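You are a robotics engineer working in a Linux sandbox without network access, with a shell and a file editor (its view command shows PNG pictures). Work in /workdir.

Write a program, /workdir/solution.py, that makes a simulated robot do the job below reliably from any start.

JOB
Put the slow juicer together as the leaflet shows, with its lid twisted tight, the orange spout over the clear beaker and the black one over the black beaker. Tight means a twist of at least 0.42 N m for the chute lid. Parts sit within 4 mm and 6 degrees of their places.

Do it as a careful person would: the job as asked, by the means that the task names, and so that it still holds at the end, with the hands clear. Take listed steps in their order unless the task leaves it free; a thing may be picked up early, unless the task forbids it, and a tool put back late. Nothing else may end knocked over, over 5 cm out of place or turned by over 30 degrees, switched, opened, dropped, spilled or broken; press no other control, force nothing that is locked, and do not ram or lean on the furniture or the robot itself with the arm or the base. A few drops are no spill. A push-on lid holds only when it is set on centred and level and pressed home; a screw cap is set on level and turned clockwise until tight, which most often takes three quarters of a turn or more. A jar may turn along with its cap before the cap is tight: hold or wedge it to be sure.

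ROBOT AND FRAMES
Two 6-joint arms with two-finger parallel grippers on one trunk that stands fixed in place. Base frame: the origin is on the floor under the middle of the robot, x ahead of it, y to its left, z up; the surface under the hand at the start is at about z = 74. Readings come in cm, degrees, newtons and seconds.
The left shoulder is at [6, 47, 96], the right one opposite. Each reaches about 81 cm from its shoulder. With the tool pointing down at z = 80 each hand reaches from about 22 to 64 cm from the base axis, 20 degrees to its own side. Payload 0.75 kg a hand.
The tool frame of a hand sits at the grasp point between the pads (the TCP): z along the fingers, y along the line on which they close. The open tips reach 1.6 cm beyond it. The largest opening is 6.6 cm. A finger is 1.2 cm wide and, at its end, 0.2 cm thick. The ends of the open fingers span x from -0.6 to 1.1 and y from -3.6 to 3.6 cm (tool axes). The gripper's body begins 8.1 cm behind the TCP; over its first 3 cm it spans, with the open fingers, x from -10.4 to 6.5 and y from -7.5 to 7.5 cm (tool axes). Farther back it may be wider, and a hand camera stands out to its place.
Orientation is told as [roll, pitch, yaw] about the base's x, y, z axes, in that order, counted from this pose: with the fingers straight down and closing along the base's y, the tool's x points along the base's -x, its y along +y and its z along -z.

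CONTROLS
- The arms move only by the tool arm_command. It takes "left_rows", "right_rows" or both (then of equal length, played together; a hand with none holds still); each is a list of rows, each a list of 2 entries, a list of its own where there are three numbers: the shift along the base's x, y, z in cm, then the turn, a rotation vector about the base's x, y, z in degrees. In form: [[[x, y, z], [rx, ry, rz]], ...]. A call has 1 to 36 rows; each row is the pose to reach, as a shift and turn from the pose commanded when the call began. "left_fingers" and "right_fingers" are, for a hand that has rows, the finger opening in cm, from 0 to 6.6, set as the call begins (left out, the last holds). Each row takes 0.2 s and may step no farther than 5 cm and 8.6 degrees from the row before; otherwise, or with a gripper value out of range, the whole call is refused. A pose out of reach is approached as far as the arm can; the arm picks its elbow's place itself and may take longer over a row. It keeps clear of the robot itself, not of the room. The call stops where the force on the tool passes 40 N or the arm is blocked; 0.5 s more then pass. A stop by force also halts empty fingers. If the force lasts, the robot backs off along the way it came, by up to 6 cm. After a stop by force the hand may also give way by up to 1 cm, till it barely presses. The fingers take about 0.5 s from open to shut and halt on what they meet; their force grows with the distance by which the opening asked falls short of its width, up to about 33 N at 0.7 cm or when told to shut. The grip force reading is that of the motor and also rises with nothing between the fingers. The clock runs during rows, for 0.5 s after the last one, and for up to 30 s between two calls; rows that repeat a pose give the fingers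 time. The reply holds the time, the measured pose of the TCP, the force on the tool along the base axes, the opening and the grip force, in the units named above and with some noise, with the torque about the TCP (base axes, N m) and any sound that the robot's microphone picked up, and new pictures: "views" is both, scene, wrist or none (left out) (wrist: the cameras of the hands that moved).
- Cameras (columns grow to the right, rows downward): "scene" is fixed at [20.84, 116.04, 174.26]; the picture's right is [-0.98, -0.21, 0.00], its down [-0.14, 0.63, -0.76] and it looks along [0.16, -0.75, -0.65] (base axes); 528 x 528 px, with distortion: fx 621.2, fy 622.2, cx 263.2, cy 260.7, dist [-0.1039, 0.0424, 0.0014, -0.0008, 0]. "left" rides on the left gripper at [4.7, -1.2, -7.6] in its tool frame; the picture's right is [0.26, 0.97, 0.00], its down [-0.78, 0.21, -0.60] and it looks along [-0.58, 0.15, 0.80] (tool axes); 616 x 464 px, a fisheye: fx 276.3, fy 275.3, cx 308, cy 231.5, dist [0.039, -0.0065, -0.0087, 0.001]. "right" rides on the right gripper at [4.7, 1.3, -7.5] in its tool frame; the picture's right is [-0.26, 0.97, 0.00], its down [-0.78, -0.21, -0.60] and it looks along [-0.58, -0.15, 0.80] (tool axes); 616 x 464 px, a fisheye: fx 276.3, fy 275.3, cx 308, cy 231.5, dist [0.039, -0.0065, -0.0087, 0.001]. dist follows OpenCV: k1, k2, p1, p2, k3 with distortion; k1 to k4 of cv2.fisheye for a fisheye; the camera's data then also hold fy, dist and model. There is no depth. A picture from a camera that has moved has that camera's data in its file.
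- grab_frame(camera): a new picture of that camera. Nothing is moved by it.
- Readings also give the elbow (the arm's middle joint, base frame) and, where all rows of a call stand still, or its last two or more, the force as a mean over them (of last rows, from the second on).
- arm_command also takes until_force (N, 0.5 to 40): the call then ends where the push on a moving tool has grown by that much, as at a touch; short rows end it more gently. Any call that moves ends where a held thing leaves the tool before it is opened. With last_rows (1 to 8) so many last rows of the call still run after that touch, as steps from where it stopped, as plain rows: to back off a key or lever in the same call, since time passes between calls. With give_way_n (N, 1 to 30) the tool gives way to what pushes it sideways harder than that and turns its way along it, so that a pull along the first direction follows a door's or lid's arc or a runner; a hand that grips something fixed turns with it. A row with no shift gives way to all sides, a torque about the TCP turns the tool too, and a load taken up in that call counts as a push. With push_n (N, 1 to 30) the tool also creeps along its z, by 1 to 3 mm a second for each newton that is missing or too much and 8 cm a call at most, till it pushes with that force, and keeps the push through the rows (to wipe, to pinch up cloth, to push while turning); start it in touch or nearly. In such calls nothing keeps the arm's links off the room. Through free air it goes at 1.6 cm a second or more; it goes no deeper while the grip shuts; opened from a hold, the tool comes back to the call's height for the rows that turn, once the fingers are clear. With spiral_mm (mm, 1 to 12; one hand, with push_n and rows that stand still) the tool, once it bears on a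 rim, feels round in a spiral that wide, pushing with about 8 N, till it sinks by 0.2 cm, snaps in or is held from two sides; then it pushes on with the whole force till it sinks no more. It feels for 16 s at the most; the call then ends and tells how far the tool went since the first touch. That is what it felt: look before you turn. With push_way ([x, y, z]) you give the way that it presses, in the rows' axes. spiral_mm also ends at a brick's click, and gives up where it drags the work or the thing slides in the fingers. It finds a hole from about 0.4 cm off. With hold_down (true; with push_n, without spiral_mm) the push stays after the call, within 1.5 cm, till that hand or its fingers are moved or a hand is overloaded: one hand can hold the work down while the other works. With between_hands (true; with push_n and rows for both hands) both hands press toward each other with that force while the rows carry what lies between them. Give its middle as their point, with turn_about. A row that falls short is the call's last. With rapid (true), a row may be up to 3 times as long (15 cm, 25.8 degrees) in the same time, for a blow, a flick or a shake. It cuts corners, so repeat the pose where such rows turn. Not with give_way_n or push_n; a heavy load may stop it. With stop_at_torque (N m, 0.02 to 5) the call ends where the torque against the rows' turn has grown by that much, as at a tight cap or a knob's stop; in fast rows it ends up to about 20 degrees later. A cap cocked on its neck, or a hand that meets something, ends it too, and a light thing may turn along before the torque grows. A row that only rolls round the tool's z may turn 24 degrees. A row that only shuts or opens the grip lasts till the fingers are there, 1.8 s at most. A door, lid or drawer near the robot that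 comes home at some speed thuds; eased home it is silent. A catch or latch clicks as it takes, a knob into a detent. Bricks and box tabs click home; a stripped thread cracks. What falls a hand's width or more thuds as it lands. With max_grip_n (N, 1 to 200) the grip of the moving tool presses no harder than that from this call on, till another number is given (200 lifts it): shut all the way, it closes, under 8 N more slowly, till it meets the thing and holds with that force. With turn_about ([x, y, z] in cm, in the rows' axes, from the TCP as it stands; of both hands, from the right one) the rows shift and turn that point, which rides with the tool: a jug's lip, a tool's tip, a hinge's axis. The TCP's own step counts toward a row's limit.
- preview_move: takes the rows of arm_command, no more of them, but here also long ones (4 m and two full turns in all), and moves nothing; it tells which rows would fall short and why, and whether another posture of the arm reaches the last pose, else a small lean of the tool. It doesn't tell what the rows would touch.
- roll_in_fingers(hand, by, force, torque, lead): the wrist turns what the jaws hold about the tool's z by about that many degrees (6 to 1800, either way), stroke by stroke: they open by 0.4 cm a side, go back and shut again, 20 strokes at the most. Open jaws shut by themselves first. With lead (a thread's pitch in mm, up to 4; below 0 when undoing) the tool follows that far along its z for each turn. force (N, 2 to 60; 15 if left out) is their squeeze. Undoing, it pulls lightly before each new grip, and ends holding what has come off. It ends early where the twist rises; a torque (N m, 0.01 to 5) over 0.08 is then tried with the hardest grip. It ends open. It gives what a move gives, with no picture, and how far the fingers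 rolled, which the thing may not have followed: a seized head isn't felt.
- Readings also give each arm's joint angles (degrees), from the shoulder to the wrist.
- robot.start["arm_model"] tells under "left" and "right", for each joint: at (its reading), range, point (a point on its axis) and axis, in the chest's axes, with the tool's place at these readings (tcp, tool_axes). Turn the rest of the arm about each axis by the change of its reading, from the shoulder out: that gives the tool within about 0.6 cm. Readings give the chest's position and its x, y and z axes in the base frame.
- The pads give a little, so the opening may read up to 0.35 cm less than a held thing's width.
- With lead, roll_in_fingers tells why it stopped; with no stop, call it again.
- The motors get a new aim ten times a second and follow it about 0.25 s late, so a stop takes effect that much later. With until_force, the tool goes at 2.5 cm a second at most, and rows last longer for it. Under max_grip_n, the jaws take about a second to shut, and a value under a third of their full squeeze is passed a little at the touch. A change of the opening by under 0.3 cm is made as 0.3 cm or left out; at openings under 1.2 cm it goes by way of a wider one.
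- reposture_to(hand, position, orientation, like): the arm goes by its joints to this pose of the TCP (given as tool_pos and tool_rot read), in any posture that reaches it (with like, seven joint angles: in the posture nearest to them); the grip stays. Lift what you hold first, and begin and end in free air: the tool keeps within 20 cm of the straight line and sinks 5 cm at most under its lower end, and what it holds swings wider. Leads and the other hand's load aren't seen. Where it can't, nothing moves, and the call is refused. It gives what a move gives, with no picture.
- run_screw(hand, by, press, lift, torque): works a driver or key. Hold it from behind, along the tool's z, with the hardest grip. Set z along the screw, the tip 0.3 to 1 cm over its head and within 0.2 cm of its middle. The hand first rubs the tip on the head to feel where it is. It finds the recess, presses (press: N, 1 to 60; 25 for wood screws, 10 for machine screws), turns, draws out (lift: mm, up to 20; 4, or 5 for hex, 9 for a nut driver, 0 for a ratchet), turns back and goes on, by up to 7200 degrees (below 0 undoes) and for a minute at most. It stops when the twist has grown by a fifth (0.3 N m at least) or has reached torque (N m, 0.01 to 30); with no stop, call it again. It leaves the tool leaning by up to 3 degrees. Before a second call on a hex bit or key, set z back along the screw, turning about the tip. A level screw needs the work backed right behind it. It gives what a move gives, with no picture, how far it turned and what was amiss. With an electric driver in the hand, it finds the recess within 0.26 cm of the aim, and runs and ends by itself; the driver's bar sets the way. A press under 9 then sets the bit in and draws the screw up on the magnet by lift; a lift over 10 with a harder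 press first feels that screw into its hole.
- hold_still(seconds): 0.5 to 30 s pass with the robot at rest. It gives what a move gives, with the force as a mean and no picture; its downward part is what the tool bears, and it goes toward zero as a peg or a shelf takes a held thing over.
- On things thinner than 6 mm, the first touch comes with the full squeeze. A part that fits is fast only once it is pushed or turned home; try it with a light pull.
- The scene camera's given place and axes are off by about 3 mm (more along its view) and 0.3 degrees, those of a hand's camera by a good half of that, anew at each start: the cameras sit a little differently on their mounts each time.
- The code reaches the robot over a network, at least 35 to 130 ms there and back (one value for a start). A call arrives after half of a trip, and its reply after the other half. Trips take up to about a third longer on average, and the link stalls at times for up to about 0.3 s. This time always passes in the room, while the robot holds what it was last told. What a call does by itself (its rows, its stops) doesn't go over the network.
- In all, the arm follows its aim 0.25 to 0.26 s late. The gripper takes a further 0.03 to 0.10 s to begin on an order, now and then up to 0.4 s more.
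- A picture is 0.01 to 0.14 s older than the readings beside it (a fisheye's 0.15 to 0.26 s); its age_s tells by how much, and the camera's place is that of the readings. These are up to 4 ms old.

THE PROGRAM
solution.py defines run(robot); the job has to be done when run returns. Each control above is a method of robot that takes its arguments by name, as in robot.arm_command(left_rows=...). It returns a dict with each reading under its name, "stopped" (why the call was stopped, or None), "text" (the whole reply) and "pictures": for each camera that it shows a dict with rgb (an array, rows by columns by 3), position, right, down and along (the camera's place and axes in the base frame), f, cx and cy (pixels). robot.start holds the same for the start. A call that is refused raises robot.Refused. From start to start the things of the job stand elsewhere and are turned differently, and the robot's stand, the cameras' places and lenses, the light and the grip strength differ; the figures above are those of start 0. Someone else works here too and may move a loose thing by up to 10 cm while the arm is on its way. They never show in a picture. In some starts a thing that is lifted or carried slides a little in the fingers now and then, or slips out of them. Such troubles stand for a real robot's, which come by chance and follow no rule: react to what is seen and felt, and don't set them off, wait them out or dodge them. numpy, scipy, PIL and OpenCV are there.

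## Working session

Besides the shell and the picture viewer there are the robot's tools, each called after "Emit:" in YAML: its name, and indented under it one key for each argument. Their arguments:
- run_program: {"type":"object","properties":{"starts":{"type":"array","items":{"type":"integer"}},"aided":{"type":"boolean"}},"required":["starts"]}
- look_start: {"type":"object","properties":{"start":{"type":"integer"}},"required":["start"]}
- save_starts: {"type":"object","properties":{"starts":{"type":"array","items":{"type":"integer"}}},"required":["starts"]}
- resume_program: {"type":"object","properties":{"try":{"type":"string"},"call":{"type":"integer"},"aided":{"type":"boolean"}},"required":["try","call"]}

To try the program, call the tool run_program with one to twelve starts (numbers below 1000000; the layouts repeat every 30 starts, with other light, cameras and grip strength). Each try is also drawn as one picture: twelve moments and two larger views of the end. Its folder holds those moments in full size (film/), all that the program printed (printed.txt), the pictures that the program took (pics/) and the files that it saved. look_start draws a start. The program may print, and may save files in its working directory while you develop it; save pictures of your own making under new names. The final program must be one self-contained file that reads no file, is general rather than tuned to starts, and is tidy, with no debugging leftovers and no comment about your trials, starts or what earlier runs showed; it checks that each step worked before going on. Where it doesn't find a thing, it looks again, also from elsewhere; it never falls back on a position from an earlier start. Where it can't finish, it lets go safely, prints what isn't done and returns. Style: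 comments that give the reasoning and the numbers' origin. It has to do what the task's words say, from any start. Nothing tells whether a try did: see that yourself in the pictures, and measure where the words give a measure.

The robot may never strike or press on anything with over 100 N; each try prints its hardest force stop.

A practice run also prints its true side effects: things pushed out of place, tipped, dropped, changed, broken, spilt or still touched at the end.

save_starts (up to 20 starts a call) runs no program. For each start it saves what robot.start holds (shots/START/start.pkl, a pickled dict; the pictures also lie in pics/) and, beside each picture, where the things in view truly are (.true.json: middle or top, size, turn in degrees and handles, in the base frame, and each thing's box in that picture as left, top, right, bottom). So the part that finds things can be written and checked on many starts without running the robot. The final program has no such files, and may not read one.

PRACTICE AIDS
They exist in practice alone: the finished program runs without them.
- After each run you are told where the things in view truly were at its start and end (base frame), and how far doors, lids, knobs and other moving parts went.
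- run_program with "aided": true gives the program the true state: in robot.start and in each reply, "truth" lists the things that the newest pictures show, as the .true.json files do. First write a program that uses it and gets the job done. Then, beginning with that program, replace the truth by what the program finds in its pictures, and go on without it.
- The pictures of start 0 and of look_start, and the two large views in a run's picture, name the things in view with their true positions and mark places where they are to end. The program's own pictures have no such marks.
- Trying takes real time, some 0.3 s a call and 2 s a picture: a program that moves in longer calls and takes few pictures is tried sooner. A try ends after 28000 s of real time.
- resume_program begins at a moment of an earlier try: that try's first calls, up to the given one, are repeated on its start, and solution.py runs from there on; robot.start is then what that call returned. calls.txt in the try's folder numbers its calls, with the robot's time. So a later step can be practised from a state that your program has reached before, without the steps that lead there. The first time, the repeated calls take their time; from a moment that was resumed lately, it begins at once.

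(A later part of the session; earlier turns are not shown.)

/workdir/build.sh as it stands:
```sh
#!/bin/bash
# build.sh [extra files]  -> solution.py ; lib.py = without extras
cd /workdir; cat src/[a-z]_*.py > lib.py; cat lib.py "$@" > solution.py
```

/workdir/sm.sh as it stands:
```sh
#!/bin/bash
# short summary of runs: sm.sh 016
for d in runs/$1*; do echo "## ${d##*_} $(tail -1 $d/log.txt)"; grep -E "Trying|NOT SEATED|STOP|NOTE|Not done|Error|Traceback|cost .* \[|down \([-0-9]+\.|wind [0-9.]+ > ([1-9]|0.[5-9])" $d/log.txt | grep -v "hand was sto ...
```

```bash
cd /workdir && for s in 36 38 42 43 44; do echo "#### $s"; sed -n '/INJECTED DROP strainer/,$p' runs/022_start$s/log.txt | grep -E "^==|Trying|INJ|SEATED|STOP|NOTE|Stopped|auge[0-9]+/[0-9]+ \| rel|Error" | cut -c1-190 | sed -E 's/(base|cham|pulp|juic|cage|seal)[0-9]+\/[0-9]+ //g' | head -22; done
```

```text
#### 36
INJECTED DROP strainer
Trying again: dropped
== [238] strainer: right tilt 51 az 70>60 cost 6.0 
   SEATED strainer off [ 0.07  0.03 -0.02] lean 0.2 yaw 83.1 | true [53.0, 7.9, 87.3] tilt 0 yaw 44.0
== [274] auger: left tilt 30 az -13>-39 cost 0.9 
  [278] t368 look l:auge88/82 | rel [-20.21 -15.88   3.84] lean 0.1 err [-0.01 -0.08 -0.01] truelean 0 yaw 117.3/118.0
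  [281] t371 look l:auge93/84 | rel [-20.22 -15.86   3.84] lean 0.1 err [-0.02 -0.06 -0.01] truelean 0 yaw 117.2/118.0
INJECTED DROP auger
Trying again: dropped
Trying again: the auger is nowhere to be seen
Trying again: the auger is nowhere to be seen
  [424] t738 look r:stra94/99 auge77/64 | rel [ -4.29 -17.32   3.83] lean 0.1 err [-1.09  0.18  1.38] truelean 115 yaw -95.1/67.0
== [424] auger: left tilt 38 az -45>-39 cost 5.4 
Trying again: the auger is not where it was
Trying again: the auger is nowhere to be seen
Trying again: the auger is nowhere to be seen
Trying again: the auger is nowhere to be seen
  [626] t1277 look r:stra91/96 auge72/64 | rel [ -4.29 -17.28   3.82] lean 0.1 err [-1.09  0.22  1.37] truelean 115 yaw -118.3/67.0
== [626] auger: left tilt 38 az -48>-39 cost 5.5 
Trying again: the auger is not where it was
Trying again: the auger is nowhere to be seen
  [708] t1497 look r:stra94/99 auge72/64 | rel [ -4.27 -17.30   3.82] lean 0.1 err [-1.07  0.20  1.37] truelean 115 yaw -119.9/67.0
#### 38
INJECTED DROP strainer
Trying again: dropped
== [229] strainer: right tilt 135 az 160>117 cost 3.0 [ 44.16 -24.36]
== [256] strainer: right tilt 45 az -32>49 cost 3.4 
   SEATED strainer off [ 0.03 -0.04 -0.02] lean 0.1 yaw 111.2 | true [47.9, 8.1, 87.3] tilt 0 yaw -60.0
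== [292] auger: left tilt 20 az -65>-39 cost 0.7 
  [296] t413 look l:auge88/80 | rel [-13.28 -18.18   3.85] lean 0.0 err [-0.08 -0.08 -0.00] truelean 0 yaw -84.0/-125.0
  [299] t416 look l:auge89/86 | rel [-13.19 -18.14   3.85] lean 0.0 err [ 0.01 -0.04 -0.00] truelean 0 yaw -85.0/-125.0
INJECTED DROP auger
Trying again: dropped
  [322] t456 look r:stra98/98 auge83/75 | rel [-16.29 -33.85   2.76] lean 97.7 err [0.01 0.45 0.31] truelean 115 yaw 169.8/127.0
== [322] auger: left tilt 10 az 88>-89 cost inf 
Trying again: no hand can bring the auger to its place
  [353] t526 look r:stra95/95 auge75/67 | rel [-15.75 -32.39   3.84] lean 0.0 err [0.55 1.91 1.39] truelean 115 yaw -98.3/127.0
== [353] auger: right tilt 51 az 151>50 cost 9.4 
Trying again: the auger is not where it was
  [361] t552 look r:stra95/97 auge83/74 | rel [-16.12 -33.84   2.76] lean 96.3 err [0.18 0.46 0.31] truelean 115 yaw -2.2/127.0
== [361] auger: left tilt 10 az 72>-89 cost inf 
Trying again: no hand can bring the auger to its place
  [366] t567 look r:stra96/91 auge83/70 | rel [-15.94 -33.87   2.75] lean 92.7 err [0.36 0.43 0.30] truelean 115 yaw 160.1/127.0
== [366] auger: left tilt 10 az 79>-89 cost inf 
Trying again: no hand can bring the auger to its place
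#### 42
INJECTED DROP strainer
Trying again: dropped
== [225] strainer: right tilt 20 az -49>40 cost 0.8 
   SEATED strainer off [0.07 0.06 0.03] lean 0.4 yaw -178.6 | true [47.9, -7.1, 87.3] tilt 0 yaw 150.0
== [261] auger: right tilt 20 az -93>40 cost 1.5 
  [264] t334 look r:auge95/92 | rel [-19.37 -31.48   3.79] lean 0.3 err [-0.57 -0.08 -0.06] truelean 0 yaw -105.4/-137.0
  [267] t338 look r:auge92/92 | rel [-19.34 -31.52   3.79] lean 0.3 err [-0.54 -0.12 -0.06] truelean 0 yaw -105.8/-137.0
INJECTED DROP auger
Trying again: dropped
  [277] t355 look r:stra90/89 auge93/78 | rel [ -2.27 -21.49   2.83] lean 93.7 err [-0.17  0.11  0.08] truelean 90 yaw -33.1/165.0
== [277] auger: left tilt 10 az -105>-90 cost inf 
Trying again: no hand can bring the auger to its place
  [282] t369 look r:stra92/90 auge87/73 | rel [ -2.26 -21.51   2.83] lean 93.9 err [-0.16  0.09  0.08] truelean 90 yaw -24.4/165.0
== [282] auger: left tilt 10 az -102>-90 cost inf 
Trying again: no hand can bring the auger to its place
  [287] t382 look r:stra90/86 auge93/80 | rel [ -2.25 -21.45   2.83] lean 95.0 err [-0.15  0.15  0.08] truelean 90 yaw -129.9/165.0
== [287] auger: left tilt 10 az -108>-90 cost inf 
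Trying again: no hand can bring the auger to its place
  [292] t395 look r:stra92/93 auge92/82 | rel [ -2.23 -21.42   2.83] lean 95.1 err [-0.13  0.18  0.08] truelean 90 yaw -126.6/165.0
== [292] auger: left tilt 10 az -108>-90 cost inf 
Trying again: no hand can bring the auger to its place
  [297] t408 look r:stra93/92 auge95/82 | rel [ -2.24 -21.46   2.83] lean 94.9 err [-0.14  0.14  0.08] truelean 90 yaw -117.7/165.0
#### 43
INJECTED DROP strainer
Trying again: dropped
== [215] strainer: right tilt 38 az 140>60 cost 1.7 
   SEATED strainer off [ 0.07  0.03 -0.01] lean 0.1 yaw 5.7 | true [48.1, 2.8, 87.3] tilt 0 yaw -13.0
== [254] auger: left tilt 30 az -65>-39 cost 0.6 
  [258] t359 look l:auge86/83 | rel [-16.14 -16.77   3.84] lean 0.0 err [-0.04  0.03 -0.01] truelean 0 yaw -135.7/-148.0
  [261] t363 look l:auge91/88 | rel [-16.10 -16.77   3.84] lean 0.0 err [-0.00  0.03 -0.01] truelean 0 yaw -136.9/-148.0
INJECTED DROP auger
Trying again: dropped
Trying again: the auger is nowhere to be seen
  [357] t559 look l:stra95/98 auge86/69 | rel [ -2.65 -26.97   2.83] lean 91.5 err [-0.55 -0.97  0.28] truelean 110 yaw 37.8/-117.0
== [357] auger: right tilt 45 az 123>50 cost 3.6 
Trying again: the auger is not where it was
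  [392] t641 look r:stra89/99 auge73/64 | rel [ -3.34 -24.99   3.84] lean 0.1 err [-1.24  1.01  1.29] truelean 110 yaw 10.6/-117.0
== [392] auger: right tilt 38 az 120>50 cost 2.5 
Trying again: the auger is not where it was
Trying again: the auger is nowhere to be seen
Trying again: the auger is nowhere to be seen
Trying again: the auger is nowhere to be seen
Trying again: the auger is nowhere to be seen
Trying again: the auger is nowhere to be seen
Trying again: the auger is nowhere to be seen
#### 44
INJECTED DROP strainer
Trying again: dropped
== [210] strainer: right tilt 30 az -39>40 cost 0.7 
   SEATED strainer off [-0.07  0.04  0.00] lean 0.4 yaw 170.8 | true [48.0, -1.8, 87.3] tilt 0 yaw 125.0
== [250] auger: right tilt 30 az 20>51 cost 0.7 
  [253] t329 look r:auge90/84 | rel [ 15.52 -19.05   3.83] lean 0.0 err [ 0.32  0.05 -0.02] truelean 0 yaw -13.4/-46.0
  [256] t333 look r:auge89/83 | rel [ 15.44 -18.87   3.82] lean 0.1 err [ 0.24  0.23 -0.03] truelean 0 yaw -29.3/-46.0
INJECTED DROP auger
Trying again: dropped
  [277] t371 look r:auge85/73 | rel [ 29.55 -21.27   2.81] lean 94.0 err [-0.05  1.13  0.36] truelean 115 yaw -83.5/-136.0
== [277] auger: left tilt 10 az -172>-89 cost inf 
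Trying again: no hand can bring the auger to its place
  [285] t390 look r:stra80/83 auge84/79 | rel [ 29.64 -22.04   2.82] lean 98.5 err [0.04 0.36 0.37] truelean 115 yaw -105.7/-136.0
== [285] auger: left tilt 10 az 173>-89 cost inf 
Trying again: no hand can bring the auger to its place
  [299] t429 look r:auge87/74 | rel [ 29.47 -21.00   2.81] lean 92.8 err [-0.13  1.40  0.36] truelean 115 yaw -79.0/-136.0
== [299] auger: left tilt 10 az -167>-89 cost inf 
Trying again: no hand can bring the auger to its place
  [313] t462 look r:auge89/87 | rel [ 29.49 -21.91   2.84] lean 101.2 err [-0.11  0.49  0.39] truelean 115 yaw -169.8/-136.0
== [313] auger: left tilt 10 az 175>-89 cost inf 
Trying again: no hand can bring the auger to its place
  [327] t495 look r:auge87/84 | rel [ 29.07 -20.72   2.79] lean 96.5 err [-0.53  1.68  0.34] truelean 115 yaw -135.7/-136.0
```

```bash
cd /workdir && cp -r src old/src_022 && ./build.sh src/dbg.py
```

```text
(no output)
```

Emit:
run_program:
  starts: [48,60,68,69,70,71,72,73,74,75,76,77]
  aided: true

```text
start 48: the program ran to its end; ended at 648 s after 475 calls; force stops 0; side effects: none; picture: runs/023_start48/film.png
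truly, at the start (base frame, cm): juice beaker middle [53.2, -20.7, 77.3], turned -169.0 degrees; pulp beaker middle [68.8, 54.0, 77.3], turned -110.0 degrees; shaft seal middle [39.9, 44.6, 74.5], turned -62.0 degrees; juicing chamber middle [63.1, 38.6, 77.7], turned 160.0 degrees; wiper cage middle [44.0, -2.0, 77.2], turned 74.0 degrees; strainer cone middle [70.0, -18.7, 77.4], turned 78.0 degrees; auger middle [59.4, -11.8, 77.8], turned -117.0 degrees; feed funnel middle [44.7, 34.7, 75.7], turned 150.0 degrees; food pusher middle [43.8, 22.8, 77.9], turned 159.0 degrees; chute lid middle [51.7, 57.8, 77.3], turned 160.0 degrees; slow juicer base middle [58.0, 13.0, 80.7], turned -90.0 degrees
truly, at the end (base frame, cm): juice beaker middle [58.0, 3.8, 78.5], turned 150.0 degrees; pulp beaker middle [58.1, 22.1, 78.5], turned 159.0 degrees; juicing chamber middle [58.0, 12.8, 87.2], turned -91.0 degrees; feed funnel middle [58.0, 12.8, 97.3], turned -169.0 degrees; food pusher middle [58.1, 12.7, 96.4], turned -101.0 degrees; chute lid middle [58.0, 12.8, 93.5], turned -71.0 degrees
END calls 475 t 648

start 60: the program ran to its end; ended at 615 s after 451 calls; force stops 0; side effects: none; picture: runs/023_start60/film.png
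truly, at the start (base frame, cm): juice beaker middle [43.9, -38.0, 77.3], turned 17.0 degrees; pulp beaker middle [38.3, 21.1, 77.3], turned 124.0 degrees; shaft seal middle [43.5, 36.8, 74.5], turned -70.0 degrees; juicing chamber middle [53.6, 26.9, 77.7], turned -5.0 degrees; wiper cage middle [51.3, -25.1, 77.2], turned -90.0 degrees; strainer cone middle [54.9, -39.1, 77.4], turned 152.0 degrees; auger middle [31.1, -19.7, 77.8], turned 73.0 degrees; feed funnel middle [34.5, 3.1, 75.7], turned 175.0 degrees; food pusher middle [63.9, -18.2, 77.9], turned 125.0 degrees; chute lid middle [44.0, 48.0, 77.3], turned 119.0 degrees; slow juicer base middle [48.0, -2.0, 80.7], turned -90.0 degrees
truly, at the end (base frame, cm): juice beaker middle [47.9, -11.2, 78.5], turned -177.0 degrees; pulp beaker middle [48.0, 7.1, 78.5], turned -17.0 degrees; juicing chamber middle [48.1, -2.2, 87.2], turned -92.0 degrees; feed funnel middle [48.1, -2.1, 97.3], turned -175.0 degrees; food pusher middle [48.2, -2.1, 96.4], turned 175.0 degrees; chute lid middle [48.1, -2.2, 93.5], turned -142.0 degrees
END calls 451 t 615

start 68: the program ran to its end; ended at 578 s after 428 calls; force stops 0; side effects: none; picture: runs/023_start68/film.png
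truly, at the start (base frame, cm): juice beaker middle [53.3, -34.8, 77.3], turned -23.0 degrees; pulp beaker middle [51.2, 57.5, 77.3], turned -105.0 degrees; shaft seal middle [35.0, 46.8, 74.5], turned -69.0 degrees; juicing chamber middle [57.7, 35.5, 77.7], turned -139.0 degrees; wiper cage middle [62.8, -12.6, 77.2], turned -157.0 degrees; strainer cone middle [47.3, -19.7, 77.4], turned 21.0 degrees; auger middle [34.8, -10.1, 77.8], turned -125.0 degrees; feed funnel middle [33.2, 20.3, 75.7], turned 89.0 degrees; food pusher middle [29.1, -33.5, 77.9], turned -126.0 degrees; chute lid middle [34.8, 57.7, 77.3], turned 85.0 degrees; slow juicer base middle [48.0, 8.0, 80.7], turned -90.0 degrees
truly, at the end (base frame, cm): juice beaker middle [48.0, -1.1, 78.5], turned -43.0 degrees; pulp beaker middle [48.1, 17.2, 78.5], turned 55.0 degrees; juicing chamber middle [48.1, 7.9, 87.2], turned -92.0 degrees; feed funnel middle [48.1, 7.9, 97.3], turned 30.0 degrees; chute lid middle [48.1, 7.9, 93.5], turned 164.0 degrees
END calls 428 t 578

start 69: the program ran to its end; ended at 551 s after 443 calls; force stops 0; side effects: none; picture: runs/023_start69/film.png
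truly, at the start (base frame, cm): juice beaker middle [26.1, -30.3, 77.3], turned 103.0 degrees; pulp beaker middle [54.9, 38.9, 77.3], turned 111.0 degrees; shaft seal middle [30.4, 28.7, 74.5], turned 152.0 degrees; juicing chamber middle [44.0, 23.4, 77.7], turned -99.0 degrees; wiper cage middle [60.6, -17.5, 77.2], turned -46.0 degrees; strainer cone middle [48.4, -36.0, 77.4], turned -57.0 degrees; auger middle [30.6, -46.3, 77.8], turned 55.0 degrees; feed funnel middle [28.6, 13.2, 75.7], turned -127.0 degrees; food pusher middle [30.6, -7.8, 77.9], turned -138.0 degrees; chute lid middle [31.2, 42.2, 77.3], turned -83.0 degrees; slow juicer base middle [43.0, -2.0, 80.7], turned -90.0 degrees
truly, at the end (base frame, cm): juice beaker middle [43.1, -11.1, 78.5], turned 44.0 degrees; pulp beaker middle [43.1, 7.2, 78.5], turned 100.0 degrees; juicing chamber middle [43.1, -1.9, 87.2], turned -91.0 degrees; feed funnel middle [43.1, -2.0, 97.3], turned -96.0 degrees; food pusher middle [43.1, -2.1, 96.4], turned -48.0 degrees; chute lid middle [43.1, -1.9, 93.5], turned -83.0 degrees
END calls 443 t 551

start 70: the program ran to its end; ended at 617 s after 470 calls; force stops 0; side effects: none; picture: runs/023_start70/film.png
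truly, at the start (base frame, cm): juice beaker middle [31.2, -27.2, 77.3], turned 91.0 degrees; pulp beaker middle [45.7, 58.2, 77.3], turned 136.0 degrees; shaft seal middle [50.2, 14.1, 74.5], turned -142.0 degrees; juicing chamber middle [43.0, 40.2, 77.7], turned -68.0 degrees; wiper cage middle [56.8, -3.2, 77.2], turned 149.0 degrees; strainer cone middle [49.2, -26.4, 77.4], turned -117.0 degrees; auger middle [26.6, -10.7, 77.8], turned 115.0 degrees; feed funnel middle [24.0, 21.9, 75.7], turned -157.0 degrees; food pusher middle [24.3, 0.5, 77.9], turned 78.0 degrees; chute lid middle [23.4, 50.3, 77.3], turned -90.0 degrees; slow juicer base middle [38.0, 13.0, 80.7], turned -90.0 degrees
truly, at the end (base frame, cm): juice beaker middle [38.0, 3.9, 78.5], turned -120.0 degrees; pulp beaker middle [38.1, 22.1, 78.5], turned -74.0 degrees; juicing chamber middle [38.0, 12.9, 87.2], turned -92.0 degrees; feed funnel middle [38.0, 13.0, 97.3], turned -22.0 degrees; food pusher middle [37.9, 13.0, 96.4], turned 147.0 degrees; chute lid middle [38.0, 12.9, 93.5], turned -24.0 degrees; juicer leaflet middle [62.8, 40.1, 87.3], turned -92.0 degrees; long post middle [43.0, -80.5, 81.7], turned -90.0 degrees
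END calls 470 t 617

start 71: the program ran to its end; ended at 541 s after 423 calls; force stops 0; side effects: none; picture: runs/023_start71/film.png
truly, at the start (base frame, cm): juice beaker middle [33.7, -23.9, 77.3], turned 98.0 degrees; pulp beaker middle [44.8, 66.0, 77.3], turned 65.0 degrees; shaft seal middle [59.4, 59.2, 74.5], turned -70.0 degrees; juicing chamber middle [47.6, 34.7, 77.7], turned 1.0 degrees; wiper cage middle [25.4, 18.5, 77.2], turned 179.0 degrees; strainer cone middle [47.7, -20.3, 77.4], turned -168.0 degrees; auger middle [28.3, -14.4, 77.8], turned 28.0 degrees; feed funnel middle [28.9, 34.7, 75.7], turned -1.0 degrees; food pusher middle [43.8, -6.8, 77.9], turned 63.0 degrees; chute lid middle [30.8, 50.8, 77.3], turned 81.0 degrees; slow juicer base middle [43.0, 13.0, 80.7], turned -90.0 degrees; juicer leaflet middle [72.1, 32.6, 87.3], turned -92.0 degrees
truly, at the end (base frame, cm): juice beaker middle [43.0, 3.9, 78.5], turned 28.0 degrees; pulp beaker middle [43.0, 22.1, 78.5], turned 15.0 degrees; juicing chamber middle [43.0, 12.8, 87.2], turned -93.0 degrees; feed funnel middle [43.0, 12.9, 97.3], turned 55.0 degrees; food pusher middle [43.0, 12.8, 96.4], turned 72.0 degrees; chute lid middle [43.0, 12.8, 93.5], turned 60.0 degrees; long post middle [48.0, -80.5, 81.7], turned -90.0 degrees
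END calls 423 t 541

start 72: the program ran to its end; ended at 760 s after 581 calls; force stops 0; side effects: none; picture: runs/023_start72/film.png
truly, at the start (base frame, cm): juice beaker middle [48.8, -26.2, 77.3], turned -82.0 degrees; pulp beaker middle [59.2, 30.3, 77.3], turned 102.0 degrees; shaft seal middle [39.0, 30.2, 74.5], turned 175.0 degrees; juicing chamber middle [49.5, 16.5, 77.7], turned 162.0 degrees; wiper cage middle [63.8, -16.1, 77.2], turned -61.0 degrees; strainer cone middle [53.7, -41.1, 77.4], turned 58.0 degrees; auger middle [29.2, -38.4, 77.8], turned -137.0 degrees; feed funnel middle [30.8, -11.2, 75.7], turned -174.0 degrees; food pusher middle [28.8, -27.6, 77.9], turned 172.0 degrees; chute lid middle [34.0, 41.3, 77.3], turned 24.0 degrees; slow juicer base middle [48.0, -7.0, 80.7], turned -90.0 degrees
truly, at the end (base frame, cm): juice beaker middle [48.1, -16.1, 78.5], turned 47.0 degrees; pulp beaker middle [48.1, 2.1, 78.5], turned 80.0 degrees; juicing chamber middle [48.1, -7.0, 87.2], turned -92.0 degrees; feed funnel middle [48.1, -6.9, 97.3], turned -165.0 degrees; food pusher middle [48.2, -6.9, 96.4], turned -79.0 degrees; chute lid middle [48.1, -7.0, 93.5], turned 2.0 degrees
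END calls 581 t 760

start 73: the program ran to its end; ended at 585 s after 457 calls; force stops 0; side effects: none; picture: runs/023_start73/film.png
truly, at the start (base frame, cm): juice beaker middle [47.5, -19.7, 77.3], turned 148.0 degrees; pulp beaker middle [53.0, 48.3, 77.3], turned -1.0 degrees; shaft seal middle [37.8, 33.8, 74.5], turned -78.0 degrees; juicing chamber middle [48.1, 30.5, 77.7], turned -103.0 degrees; wiper cage middle [67.2, -25.4, 77.2], turned -23.0 degrees; strainer cone middle [34.0, -26.5, 77.4], turned 82.0 degrees; auger middle [31.9, -13.7, 77.8], turned -148.0 degrees; feed funnel middle [32.8, 19.5, 75.7], turned -44.0 degrees; food pusher middle [35.7, -5.0, 77.9], turned -111.0 degrees; chute lid middle [32.6, 49.4, 77.3], turned -95.0 degrees; slow juicer base middle [48.0, 3.0, 80.7], turned -90.0 degrees
truly, at the end (base frame, cm): juice beaker middle [48.0, -6.1, 78.5], turned -103.0 degrees; pulp beaker middle [48.1, 12.2, 78.5], turned -152.0 degrees; juicing chamber middle [48.0, 3.0, 87.2], turned -91.0 degrees; feed funnel middle [48.0, 3.0, 97.3], turned -109.0 degrees; food pusher middle [48.1, 3.0, 96.4], turned -152.0 degrees; chute lid middle [48.0, 3.0, 93.5], turned 5.0 degrees
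END calls 457 t 585

start 74: the program ran to its end; ended at 619 s after 496 calls; force stops 0; side effects: none; picture: runs/023_start74/film.png
truly, at the start (base frame, cm): juice beaker middle [40.5, -41.2, 77.3], turned 170.0 degrees; pulp beaker middle [30.6, 12.9, 77.3], turned -53.0 degrees; shaft seal middle [34.0, 32.8, 74.5], turned -24.0 degrees; juicing chamber middle [49.0, 21.8, 77.7], turned 166.0 degrees; wiper cage middle [38.5, -23.9, 77.2], turned -123.0 degrees; strainer cone middle [59.9, -35.6, 77.4], turned 46.0 degrees; auger middle [63.2, -21.2, 77.8], turned -46.0 degrees; feed funnel middle [32.7, 0.3, 75.7], turned 88.0 degrees; food pusher middle [43.4, -49.3, 77.9], turned 103.0 degrees; chute lid middle [48.1, 42.5, 77.3], turned 130.0 degrees; slow juicer base middle [48.0, -2.0, 80.7], turned -90.0 degrees
truly, at the end (base frame, cm): juice beaker middle [48.1, -11.1, 78.5], turned -20.0 degrees; pulp beaker middle [48.1, 7.1, 78.5], turned 6.0 degrees; juicing chamber middle [48.1, -2.1, 87.2], turned -92.0 degrees; feed funnel middle [48.0, -2.2, 97.3], turned -169.0 degrees; food pusher middle [48.0, -2.1, 96.4], turned -107.0 degrees; chute lid middle [48.1, -2.1, 93.5], turned 116.0 degrees
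END calls 496 t 620

start 75: the program ran to its end; ended at 540 s after 428 calls; force stops 0; side effects: none; picture: runs/023_start75/film.png
truly, at the start (base frame, cm): juice beaker middle [33.4, -13.5, 77.3], turned -59.0 degrees; pulp beaker middle [62.0, 51.2, 77.3], turned -89.0 degrees; shaft seal middle [23.9, 32.6, 74.5], turned -86.0 degrees; juicing chamber middle [43.8, 36.7, 77.7], turned -141.0 degrees; wiper cage middle [62.8, -8.1, 77.2], turned -143.0 degrees; strainer cone middle [49.7, -30.3, 77.4], turned -169.0 degrees; auger middle [25.0, 6.5, 77.8], turned -155.0 degrees; feed funnel middle [26.6, 21.5, 75.7], turned -79.0 degrees; food pusher middle [37.2, -31.9, 77.9], turned -128.0 degrees; chute lid middle [32.1, 55.0, 77.3], turned -108.0 degrees; slow juicer base middle [43.0, 8.0, 80.7], turned -90.0 degrees; juicer leaflet middle [71.2, 24.0, 87.3], turned -92.0 degrees
truly, at the end (base frame, cm): juice beaker middle [43.0, -1.2, 78.5], turned -119.0 degrees; pulp beaker middle [43.0, 17.1, 78.5], turned -154.0 degrees; juicing chamber middle [43.1, 8.0, 87.2], turned -92.0 degrees; feed funnel middle [43.1, 8.0, 97.3], turned -45.0 degrees; food pusher middle [43.1, 7.9, 96.4], turned 163.0 degrees; chute lid middle [43.1, 8.0, 93.5], turned -141.0 degrees
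END calls 428 t 540

start 76: the program ran to its end; ended at 612 s after 464 calls; force stops 0; side effects: none; picture: runs/023_start76/film.png
truly, at the start (base frame, cm): juice beaker middle [34.5, -10.6, 77.3], turned 77.0 degrees; pulp beaker middle [58.0, 46.0, 77.3], turned 166.0 degrees; shaft seal middle [39.8, 17.0, 74.5], turned -30.0 degrees; juicing chamber middle [58.5, 31.9, 77.7], turned 177.0 degrees; wiper cage middle [38.8, -29.6, 77.2], turned 89.0 degrees; strainer cone middle [53.6, -19.6, 77.4], turned 119.0 degrees; auger middle [38.5, 3.5, 77.8], turned 92.0 degrees; feed funnel middle [41.0, 35.4, 75.7], turned 44.0 degrees; food pusher middle [42.2, -20.4, 77.9], turned -95.0 degrees; chute lid middle [45.1, 52.3, 77.3], turned -148.0 degrees; slow juicer base middle [53.0, 8.0, 80.7], turned -90.0 degrees
truly, at the end (base frame, cm): juice beaker middle [53.0, -1.1, 78.5], turned 15.0 degrees; pulp beaker middle [53.1, 17.1, 78.5], turned 25.0 degrees; juicing chamber middle [53.1, 7.9, 87.2], turned -91.0 degrees; feed funnel middle [53.1, 7.9, 97.3], turned 80.0 degrees; food pusher middle [53.2, 7.8, 96.4], turned 166.0 degrees; chute lid middle [53.1, 7.9, 93.5], turned -38.0 degrees
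END calls 464 t 612

start 77: the program ran to its end; ended at 614 s after 488 calls; force stops 0; side effects: none; picture: runs/023_start77/film.png
truly, at the start (base frame, cm): juice beaker middle [31.5, -36.6, 77.3], turned 175.0 degrees; pulp beaker middle [44.0, 34.0, 77.3], turned 3.0 degrees; shaft seal middle [30.0, 39.2, 74.5], turned 177.0 degrees; juicing chamber middle [40.7, 21.7, 77.7], turned 3.0 degrees; wiper cage middle [62.9, -19.5, 77.2], turned -7.0 degrees; strainer cone middle [49.7, -38.0, 77.4], turned -110.0 degrees; auger middle [44.9, -50.6, 77.8], turned -174.0 degrees; feed funnel middle [25.0, 21.7, 75.7], turned 175.0 degrees; food pusher middle [39.7, -21.9, 77.9], turned 121.0 degrees; chute lid middle [44.3, 46.0, 77.3], turned -9.0 degrees; slow juicer base middle [43.0, -2.0, 80.7], turned -90.0 degrees
truly, at the end (base frame, cm): juice beaker middle [42.9, -11.2, 78.5], turned 123.0 degrees; pulp beaker middle [43.1, 7.1, 78.5], turned -158.0 degrees; juicing chamber middle [43.0, -2.1, 87.2], turned -92.0 degrees; feed funnel middle [43.0, -2.1, 97.3], turned -112.0 degrees; food pusher middle [43.1, -2.1, 96.4], turned 41.0 degrees; chute lid middle [43.0, -2.1, 93.5], turned 99.0 degrees
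END calls 488 t 614
```

```bash
cd /workdir; ./sm.sh 023 150 14; tail -22 runs/023_start68/log.txt | cut -c1-200
```

```text
## start48 END calls 475 t 648
== [194] strainer: right tilt 45 az 40>130 cost 3.6 [42.40 -0.40]
== [258] auger: right tilt 30 az 59>110 cost 0.9 [41.20  0.20]
0.68 0.72 0.74 0.67 0.71 0.69 0.98 
## start60 END calls 451 t 615
0.57 0.64 0.66 0.60 0.65 0.83 1.36 
## start68 END calls 428 t 578
0.59 0.63 0.60 0.52 0.62 0.66 0.88 
## start69 END calls 443 t 551
Trying again: the juice beaker has moved
0.62 0.62 0.65 0.63 0.66 0.60 1.06 
## start70 END calls 470 t 617
   NOT SEATED funnel off [ 0.01 -0.21  0.37] lean 7.3 yaw -126.4 | true [37.8, 12.7, 97.6] tilt 8 yaw -25.0
0.56 0.56 0.62 0.54 0.62 0.84 0.83 
## start71 END calls 423 t 541
0.55 0.56 0.61 0.73 0.78 0.79 1.35 
## start72 END calls 581 t 760
   [163] down (0.22, 0.11) 1.8(-2,-0,-6|-1) 1.0(0,1,-4|0) 1.0(-0,0,-9|4) 0.8(-3,-0,-12|10) F [-5.80  8.40  9.60]
   [172] down (-0.22, -0.11) 1.4(-1,-0,-1|0) 1.3(-1,1,-6|3) 1.1(-4,1,-9|5) F [-9.30 17.40  5.10]
   [180] down (-0.11, 0.22) 1.7(-0,1,-5|-1) 1.3(-2,1,-6|0) 1.1(-3,-0,-10|3) 1.0(-4,-1,-15|4) F [ 4.70 -6.40  3.60]
   [192] down (0.11, -0.22) 1.7(-0,1,-3|-1) 1.8(-2,4,-9|2) 1.2(-2,3,-9|1) 1.1(-3,2,-13|4) F [-6.90 11.40  4.50]
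Trying again: the chamber does not go down
  [315] STOPPED stopped in row 5 (right hand): the held thing left the tool
Trying again: the right hand did not get there: stopped in row 5 (right hand): the held thing left the tool
Trying again: the auger is nowhere to be seen
0.62 0.63 0.55 0.60 0.68 0.80 1.05 
## start73 END calls 457 t 585
0.55 0.62 0.61 0.65 0.68 0.63 1.00 
## start74 END calls 496 t 620
Trying again: the seal is not where it was
   [339] down (0.22, 0.11) 0.7(-0,1,0|-3) 0.7(-2,3,-6|2) 0.3(-1,2,-7|2) 0.1(-3,4,-10|10) F [ 3.10 -5.80 10.30]
   NOT SEATED lid off [0.09 0.45 0.12] lean 6.1 yaw 154.8 | true [48.4, -2.5, 94.0] tilt 6 yaw -167.0
0.63 0.58 0.65 0.68 0.65 0.65 1.14 
## start75 END calls 428 t 540
   [273] wind 2.7 > 0.5
0.23 0.53 0.61 0.58 0.61 0.63 1.06 
## start76 END calls 464 t 612
Trying again: the juice beaker is not where it was
== [392] pusher: right tilt 20 az 110>70 cost 1.3 [35.80  0.20]
0.61 0.64 0.65 0.66 0.66 0.78 1.07 
## start77 END calls 488 t 614
   [92] down (0.22, 0.11) 1.6(0,1,-6|-6) 0.7(-2,-2,-2|3) 0.7(-2,-2,-7|10) F [-6.80 -4.50 10.50]
   [105] down (-0.22, -0.11) 1.7(-2,-2,-5|-2) 0.8(1,-0,-1|5) 0.1(-1,0,-1|6) 0.1(-2,-1,-6|14) 0.1(-2,-2,-10|21) F [ -7.30 -10.30  21.20]
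   [429] down (0.22, 0.11) 1.9(-1,1,-5|4) 1.3(-2,-0,-4|3) 1.2(-2,0,-9|5) F [-1.50  0.90  4.70]
   [441] down (-0.22, -0.11) 2.1(-2,0,-3|1) 1.6(0,0,-4|1) 1.1(-1,-0,-5|5) 1.1(-1,-0,-10|12) F [-1.50  5.40 11.90]
0.60 0.67 0.65 0.65 0.65 0.34 0.72 
  [349] t474 look l:base94/88 juic81/84 lid87/85 | rel [-0.04 -0.14 19.75] lean 0.3 err [-0.04 -0.04  0.20] truelean 0 | cham [48.0, 7.9, 87.2] y-92.0 t0 est y-91.1 lid [48.0, 7.9, 93.5] y164.0
== [349] funnel: left tilt 45 az 69>10 cost 1.9 
  [352] t479 look l:base85/87 cham89/83 lid96/87 pulp89/82 juic93/91 funn98/98 | rel [-14.81  12.38   1.66] lean 0.1 err [-0.01  0.08 -0.09] truelean 0
  [355] t483 look l:base90/88 pulp77/75 funn95/86 | rel [-14.79  12.42   1.66] lean 0.1 err [ 0.01  0.12 -0.09] truelean 0
  [360] t488 look l:funn92/93 | rel [-14.88  12.52   4.94] lean 2.4 err [ 0.02  0.12 -0.11] truelean 3 w0.31
  [363] t495 look l:base95/93 lid84/80 juic82/75 funn92/92 | rel [-0.05 -0.22 27.84] lean 0.9 err [-0.05  0.08 -0.01] truelean 0 w0.31
  [366] t498 look l:base95/96 lid86/81 juic84/74 funn94/92 | rel [-0.02 -0.17 26.37] lean 0.4 err [-0.02  0.03 -0.08] truelean 1 w0.31
   [372] down (0, 0) 1.6(-0,1,1|3) 1.2(-1,-1,-1|1) 0.6(-0,0,-0|2) 0.2(-1,0,-1|5) 0.2(-2,0,-7|10) F [ 1.70 -6.00  9.90]
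  [377] t509 look l:base96/96 lid77/80 juic65/74 funn96/95 | rel [ 0.07 -0.12 23.19] lean 0.1 err [-0.03 -0.02 -0.16] truelean 0
   SEATED funnel off [0.00 0.08 0.03] lean 0.0 yaw 31.0 | true [48.1, 7.9, 97.3] tilt 0 yaw 30.0
== [377] pusher: right tilt 51 az 149>50 cost 6.6 
  [381] t522 look r:base96/94 juic96/80 push81/82 | rel [-18.90 -41.40   3.85] lean 0.0 err [-0.00  0.10 -0.10] truelean 0
  [384] t525 look r:base99/95 push73/79 | rel [-18.83 -41.54   3.85] lean 0.0 err [ 0.07 -0.04 -0.10] truelean 0
  [389] t531 look r:base97/93 push80/76 | rel [-18.92 -41.55   6.94] lean 1.0 err [-0.02 -0.05 -0.11] truelean 1 w2.55
  [392] t540 look r:lid91/88 funn95/91 push76/69 | rel [-12.25   1.14  32.14] lean 0.5 err [-0.25 -0.06 -0.21] truelean 1 w2.55
  [395] t544 look r:push80/76 | rel [-0.01 -0.15 30.47] lean 0.9 err [-0.21 -0.05 -0.18] truelean 1 w2.55
   [403] down (0, 0) 6.4(0,2,3|-2) 6.1(-0,-2,1|3) 5.4(1,-0,2|2) 5.1(2,2,-1|-3) 5.4(-1,-3,-9|3) 5.0(-1,-5,-11|4) 4.8(-2,-7,-14|7) F [3.60 4.00 7.00]
  [405] t552 look r:funn92/96 push82/79 | rel [ 0.16  0.52 26.82] lean 0.2 err [-0.14  0.02 -0.23] truelean 1 w2.55
   [422] down (0, 0) 5.5(-1,-1,-6|2) 4.9(-1,-1,-5|1) 4.1(-1,0,-2|2) 3.5(-1,0,-3|2) 2.7(-0,1,-0|1) 2.0(-0,0,2|1) 1.7(0,-0,-1|1) 1.4(-0,-1,-4|1) 0.3(1,0,2|1) 0.2(1,0,-2|1) 0.1(-0,-1,-7|2) 0.1(-1,-2,-10|
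  [427] t572 look r:lid94/93 funn95/90 push86/79 | rel [-0.01 -0.04 22.16] lean 0.2 err [-0.01  0.06 -0.29] truelean 0
   SEATED pusher off [-0.06 -0.02  0.05] lean 0.1 yaw -9.2 | true [48.0, 7.9, 96.4] tilt 0 yaw 135.0
END calls 428 t 578
```

```bash
cd /workdir && f=runs/023_start72/log.txt; awk '/== .* chamber/{p=1} /== .* cage/{p=0} p' $f | cut -c1-210 | sed -E 's/(base|pulp|juic)[0-9]+\/[0-9]+ //g'; awk '/== .* auger/{p=1} /== .* lid/{p=0} p' $f | cut -c1-210 | sed -E 's/(base|pulp|juic)[0-9]+\/[0-9]+ //g' | grep -v "look .:$" | head -60
```

```text
== [117] chamber: left tilt 51 az -108>0 cost 6.2 
  [120] t173 look l:seal96/72 cham93/91 | rel [ 1.69 23.44  3.72] lean 0.2 err [ 0.19 -0.06 -0.03] truelean 0 yaw 161.6/162.0
  [123] t176 look l:seal100/89 cham95/92 | rel [ 1.73 23.44  3.73] lean 0.2 err [ 0.23 -0.06 -0.02] truelean 0 yaw 161.6/162.0
  [129] t183 look l:cham96/100 | rel [ 1.33 22.67  6.67] lean 2.5 err [ 0.13 -0.13 -0.08] truelean 3 yaw 169.8/170.0 w0.43
  [133] t194 look l:cham90/90 | rel [-8.12 -5.06 20.01] lean 0.9 err [-0.32 -0.16 -0.24] truelean 1 yaw -90.2/-89.0 w0.43
  [136] t197 look l:cham88/87 | rel [ 0.07  0.06 18.71] lean 0.6 err [-0.33 -0.14 -0.14] truelean 1 yaw -89.9/-89.0 w0.43
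   [146] down (0, 0) 3.3(1,-4,7|-1) 3.5(0,1,-1|1) 3.5(-1,1,-6|1) 2.6(-1,1,-2|2) 1.7(-0,-0,0|2) 1.1(0,-2,1|1) 0.9(-0,-1,-2|2) 0.6(-1,2,-5|7) 0.5(-2,2,-9|10) F [ 1.00 -1.60  9.90]
  [148] t206 look l:cham93/95 | rel [ 0.01 -0.17 13.89] lean 2.2 err [-0.29 -0.17 -0.16] truelean 2 yaw -90.8/-90.0 w0.46
   [155] down (0, 0) 1.1(-1,1,-1|1) 1.0(-1,1,-6|3) 1.0(-2,1,-10|5) F [-7.90 15.30  5.40]
  [157] t213 look l:cham90/90 | rel [ 0.26 -0.12 14.14] lean 0.5 err [-0.24 -0.12 -0.21] truelean 1 yaw -89.4/-88.0 w0.43
   [163] down (0.22, 0.11) 1.8(-2,-0,-6|-1) 1.0(0,1,-4|0) 1.0(-0,0,-9|4) 0.8(-3,-0,-12|10) F [-5.80  8.40  9.60]
  [165] t219 look l:cham94/94 | rel [ 0.47  0.19 14.14] lean 2.7 err [-0.23 -0.11 -0.21] truelean 3 yaw -91.5/-91.0 w0.46
   [172] down (-0.22, -0.11) 1.4(-1,-0,-1|0) 1.3(-1,1,-6|3) 1.1(-4,1,-9|5) F [-9.30 17.40  5.10]
  [174] t226 look l:cham91/91 | rel [ 0.27 -0.25 14.17] lean 1.5 err [-0.23 -0.15 -0.18] truelean 2 yaw -88.3/-88.0 w0.43
   [180] down (-0.11, 0.22) 1.7(-0,1,-5|-1) 1.3(-2,1,-6|0) 1.1(-3,-0,-10|3) 1.0(-4,-1,-15|4) F [ 4.70 -6.40  3.60]
  [182] t233 look l:cham83/84 | rel [ 0.38  0.36 14.26] lean 5.2 err [-0.32 -0.14 -0.19] truelean 5 yaw -92.5/-91.0 w0.41
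   [192] down (0.11, -0.22) 1.7(-0,1,-3|-1) 1.8(-2,4,-9|2) 1.2(-2,3,-9|1) 1.1(-3,2,-13|4) F [-6.90 11.40  4.50]
  [194] t242 look l:cham79/84 | rel [ 0.52 -0.41 14.18] lean 1.1 err [-0.18 -0.21 -0.17] truelean 1 yaw -89.0/-89.0 w0.38
Trying again: the chamber does not go down
== [196] chamber: left tilt 46 az -4>-6 cost 1.3 
  [198] t246 look l:cham85/83 | rel [ 0.59 -0.49 16.22] lean 2.3 err [-0.21 -0.29 -0.23] truelean 2 yaw -88.8/-89.0 w0.38
  [201] t250 look l:cham87/84 | rel [-7.79 -4.81 20.36] lean 0.4 err [-0.19 -0.21 -0.19] truelean 0 yaw -90.3/-90.0 w0.38
  [204] t253 look l:cham85/83 | rel [ 0.00 -0.14 18.71] lean 0.2 err [-0.20 -0.24 -0.14] truelean 0 yaw -90.2/-90.0 w0.38
   [216] down (0, 0) 4.2(0,0,-2|-1) 3.6(0,-0,-2|-1) 2.6(-1,-2,3|-2) 2.6(1,-0,-2|-3) 2.3(1,2,-5|-2) 1.3(-0,-1,-1|-1) 0.9(0,-0,-2|-2) 0.7(-0,1,-5|-0) 0.1(-1,1,-5|6) 0.1(-1,2,-10|11) F [-6.50  7.40 10.60]
  [221] t268 look l:cham89/88 | rel [ 0.01  0.08 13.22] lean 0.1 err [ 0.01 -0.12 -0.03] truelean 0 yaw -92.0/-92.0
   SEATED chamber off [-0.08  0.01 -0.00] lean 0.1 yaw -1.8 | true [48.0, -6.8, 87.2] tilt 0 yaw -92.0
== [303] auger: right tilt 20 az -89>40 cost 1.5 
  [306] t363 look r:auge92/91 | rel [-18.67 -31.24   3.83] lean 0.2 err [ 0.13  0.16 -0.02] truelean 0 yaw -98.6/-137.0
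  [309] t366 look r:auge91/91 | rel [-18.75 -31.31   3.83] lean 0.2 err [ 0.05  0.09 -0.02] truelean 0 yaw -101.4/-137.0
  [314] t372 look r:auge87/91 | rel [-18.86 -31.36   6.72] lean 1.0 err [ 0.04  0.14 -0.03] truelean 1 yaw -103.7/-137.0 w1.49
  [315] STOPPED stopped in row 5 (right hand): the held thing left the tool; the commanded pose is now the measured one
Trying again: the right hand did not get there: stopped in row 5 (right hand): the held thing left the tool; the commanded pose is now the measured one
  [320] t384 look r:cham84/82 stra83/88 juic73/74
  [323] t392 look r:cham85/84 cage99/97 stra85/91 seal97/95
  [326] t397 look r:cham84/89 juic94/91
  [329] t401 look r:cham84/88 juic97/95
  [333] t412 look l:cham89/87 pulp85/78
  [336] t416 look l:cham96/94 pulp81/87
  [342] t424 look l:pulp94/95
  [346] t430 look r:cham86/91 stra84/92 juic92/89
  [349] t438 look r:cham91/89 cage96/96 stra70/71 seal91/100
  [359] t456 look l:cham95/81 stra98/96 pulp95/91
  [362] t464 look l:pulp76/71
  [372] t485 look r:cham86/87 cage93/93 stra74/75 | rel [ 0.00 -0.01 14.29] lean 0.1 err [ 9.20 29.39 11.54] truelean 90 yaw -90.2/-82.0
  [375] t490 look r:cham81/78 cage88/89 stra70/73 | rel [ 0.00 -0.01 14.29] lean 0.1 err [ 9.20 29.39 11.54] truelean 90 yaw -90.2/-82.0
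Trying again: the auger is nowhere to be seen
  [380] t497 look r:cham85/86 stra80/86 juic74/73
  [383] t506 look r:cham87/83 cage99/97 stra85/90 seal97/100
  [386] t511 look r:cham85/86 juic94/91
  [389] t515 look r:cham86/91 auge87/66 | rel [ -9.33 -29.36   2.82] lean 88.5 err [-0.13  0.04  0.07] truelean 90 yaw -84.6/-82.0
== [389] auger: right tilt 45 az -177>0 cost 5.4 
  [392] t523 look r:auge83/73 | rel [ -9.30 -29.35   2.74] lean 89.2 err [-0.10  0.05 -0.01] truelean 90 yaw -83.5/-82.0
  [395] t531 look r:auge91/85 | rel [ -9.32 -29.37   2.72] lean 89.4 err [-0.12  0.03 -0.03] truelean 90 yaw -83.2/-82.0
  [400] t536 look r:auge91/82 | rel [ -9.39 -29.24   5.75] lean 90.0 err [-0.09  0.06  0.00] truelean 90 yaw -81.2/-80.0 w1.49
  [403] t546 look r:cham85/87 stra87/89 auge84/79 | rel [-7.95  9.27 23.58] lean 1.4 err [-0.05 -0.03  0.03] truelean 1 yaw -151.5/-151.0 w1.49
  [406] t550 look r:auge84/75 | rel [ 0.02  0.02 22.49] lean 0.2 err [ 0.02 -0.08 -0.06] truelean 0 yaw -150.0/-149.0 w1.49
   [422] down (0, 0) 6.6(-0,0,2|1) 6.3(-0,1,-0|3) 5.9(-1,-0,-2|3) 5.1(-0,-0,0|2) 4.6(0,-0,-0|2) 4.0(0,-0,-0|2) 3.5(-1,0,-1|3) 3.0(0,-0,-1|2) 2.4(-0,-0,-1|3) 1.7(0,1,1|2) 1.1(0,1,2|1) 0.8(0,1,-0|2) 0.3(-1,0,-2|4
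   [422] wind 0.0 > 0.0
  [427] t568 look r:cham91/90 stra82/81 auge86/81 | rel [ 0.03  0.02 14.33] lean 0.2 err [-0.07  0.02 -0.02] truelean 0 yaw -151.1/-150.0
   SEATED auger off [-0.03  0.02  0.04] lean 0.2 yaw -60.9 | true [48.1, -7.0, 88.3] tilt 0 yaw -150.0
```

```bash
cd /workdir && f=runs/023_start77/log.txt; awk '/stroke/{p=1} /== .* funnel/{p=0} p' $f | cut -c1-150 | sed -E 's/(base|pulp|juic)[0-9]+\/[0-9]+ //g'
```

```text
== [342] stroke left tilt 30 az -10 arc 80 cost -9.3
  [345] t448 look l:cham99/98 lid95/95 | rel [ 0.05 -0.18 19.77] lean 0.1 err [ 0.05  0.02 -0.08] truelean 0 | cham [43.0, -2.2, 87.2] y-89.
  [348] t451 look l:lid95/90 | rel [ 0.05 -0.18 19.77] lean 0.1 err [ 0.05  0.02 -0.08] truelean 0 | cham [43.0, -2.2, 87.2] y-89.0 t0 est y
    [351] press 8 az -17.7 z 94.01 F [  7.70 -13.50   7.90] T [0.26 0.04 0.14] w4.52
    [352] press 8 az -23.2 z 94.01 F [  7.40 -13.30   6.90] T [-0.08  0.10  0.19] w4.52
    [353] press 10 az -29.2 z 93.99 F [  7.10 -11.50   8.20] T [-0.11  0.02  0.14] w4.52
    [354] press 10 az -35.4 z 93.99 F [  6.90 -12.10   9.10] T [0.04 0.15 0.16] w4.52
    [355] press 10 az -41.4 z 94.01 F [  6.70 -10.90   9.50] T [-0.02  0.04  0.18] w4.52
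    [356] press 10 az -46.9 z 94.02 F [ 4.00 -4.80  6.20] T [-0.12  0.20  0.13] w4.52
    [357] press 10 az -52.8 z 94.01 F [ 2.30 -4.90 14.40] T [0.26 0.20 0.11] w4.52
    [358] press 10 az -58.7 z 94.00 F [-2.20  2.20  9.60] T [0.07 0.04 0.13] w4.52
    [359] press 10 az -64.6 z 94.02 F [-5.40  4.90  9.60] T [-0.13 -0.10  0.12] w4.52
    [360] press 10 az -70.4 z 94.00 F [-5.40  5.20  8.90] T [-0.05 -0.20  0.14] w4.52
    [361] press 10 az -76.2 z 93.99 F [-3.10  2.50 10.10] T [ 0.15 -0.07  0.15] w4.52
    [362] press 10 az -81.5 z 93.98 F [-6.40  5.20  8.20] T [-0.13 -0.04  0.22] w4.52
    [363] press 10 az -87.8 z 93.96 F [-7.30  5.60  9.80] T [-0.02 -0.25  0.36] w4.52
    [364] press 15 az -90.8 z 93.94 F [-4.10  2.40 16.50] T [0.18 0.02 0.42] w4.51
  [368] t474 look l:lid91/89 | rel [ 0.04 -0.17 19.77] lean 0.1 err [ 0.04 -0.07  0.12] truelean 0 | cham [43.0, -2.1, 87.2] y-93.0 t0 est y
    [372] press 16 az -13.3 z 93.68 F [ 4.30 -8.90 12.90] T [ 0.29 -0.07  0.50] w4.66
    [373] press 19 az -16.4 z 93.65 F [  7.80 -12.50  16.90] T [0.28 0.03 0.56] w4.66
    [374] press 21 az -17.8 z 93.64 F [  6.50 -12.70  19.00] T [0.06 0.07 0.61] w4.66
    [375] press 22 az -20.3 z 93.64 F [  8.90 -16.30  21.00] T [ 0.26 -0.01  0.60] w4.66
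    [376] press 22 az -22.5 z 93.62 F [  9.40 -15.30  21.70] T [0.16 0.19 0.67] w4.67
    [377] press 24 az -24.2 z 93.60 F [  9.00 -14.70  22.90] T [ 0.18 -0.01  0.65] w4.66
    [378] press 24 az -25.8 z 93.60 F [  6.80 -11.20  22.70] T [-0.12  0.10  0.65] w4.66
    [379] press 24 az -28.1 z 93.59 F [  7.30 -13.60  23.80] T [0.07 0.18 0.65] w4.66
    [380] press 24 az -30.3 z 93.59 F [  8.90 -13.60  23.30] T [-0.24  0.34  0.34] w4.62
    [381] press 24 az -32.4 z 93.60 F [  9.80 -16.50  22.70] T [0.07 0.11 0.72] w4.61
  [387] t492 look l:lid96/94 | rel [ 0.01 -0.15 19.75] lean 0.1 err [ 0.01 -0.05  0.20] truelean 0 | cham [43.0, -2.1, 87.2] y-92.0 t0 est y
```

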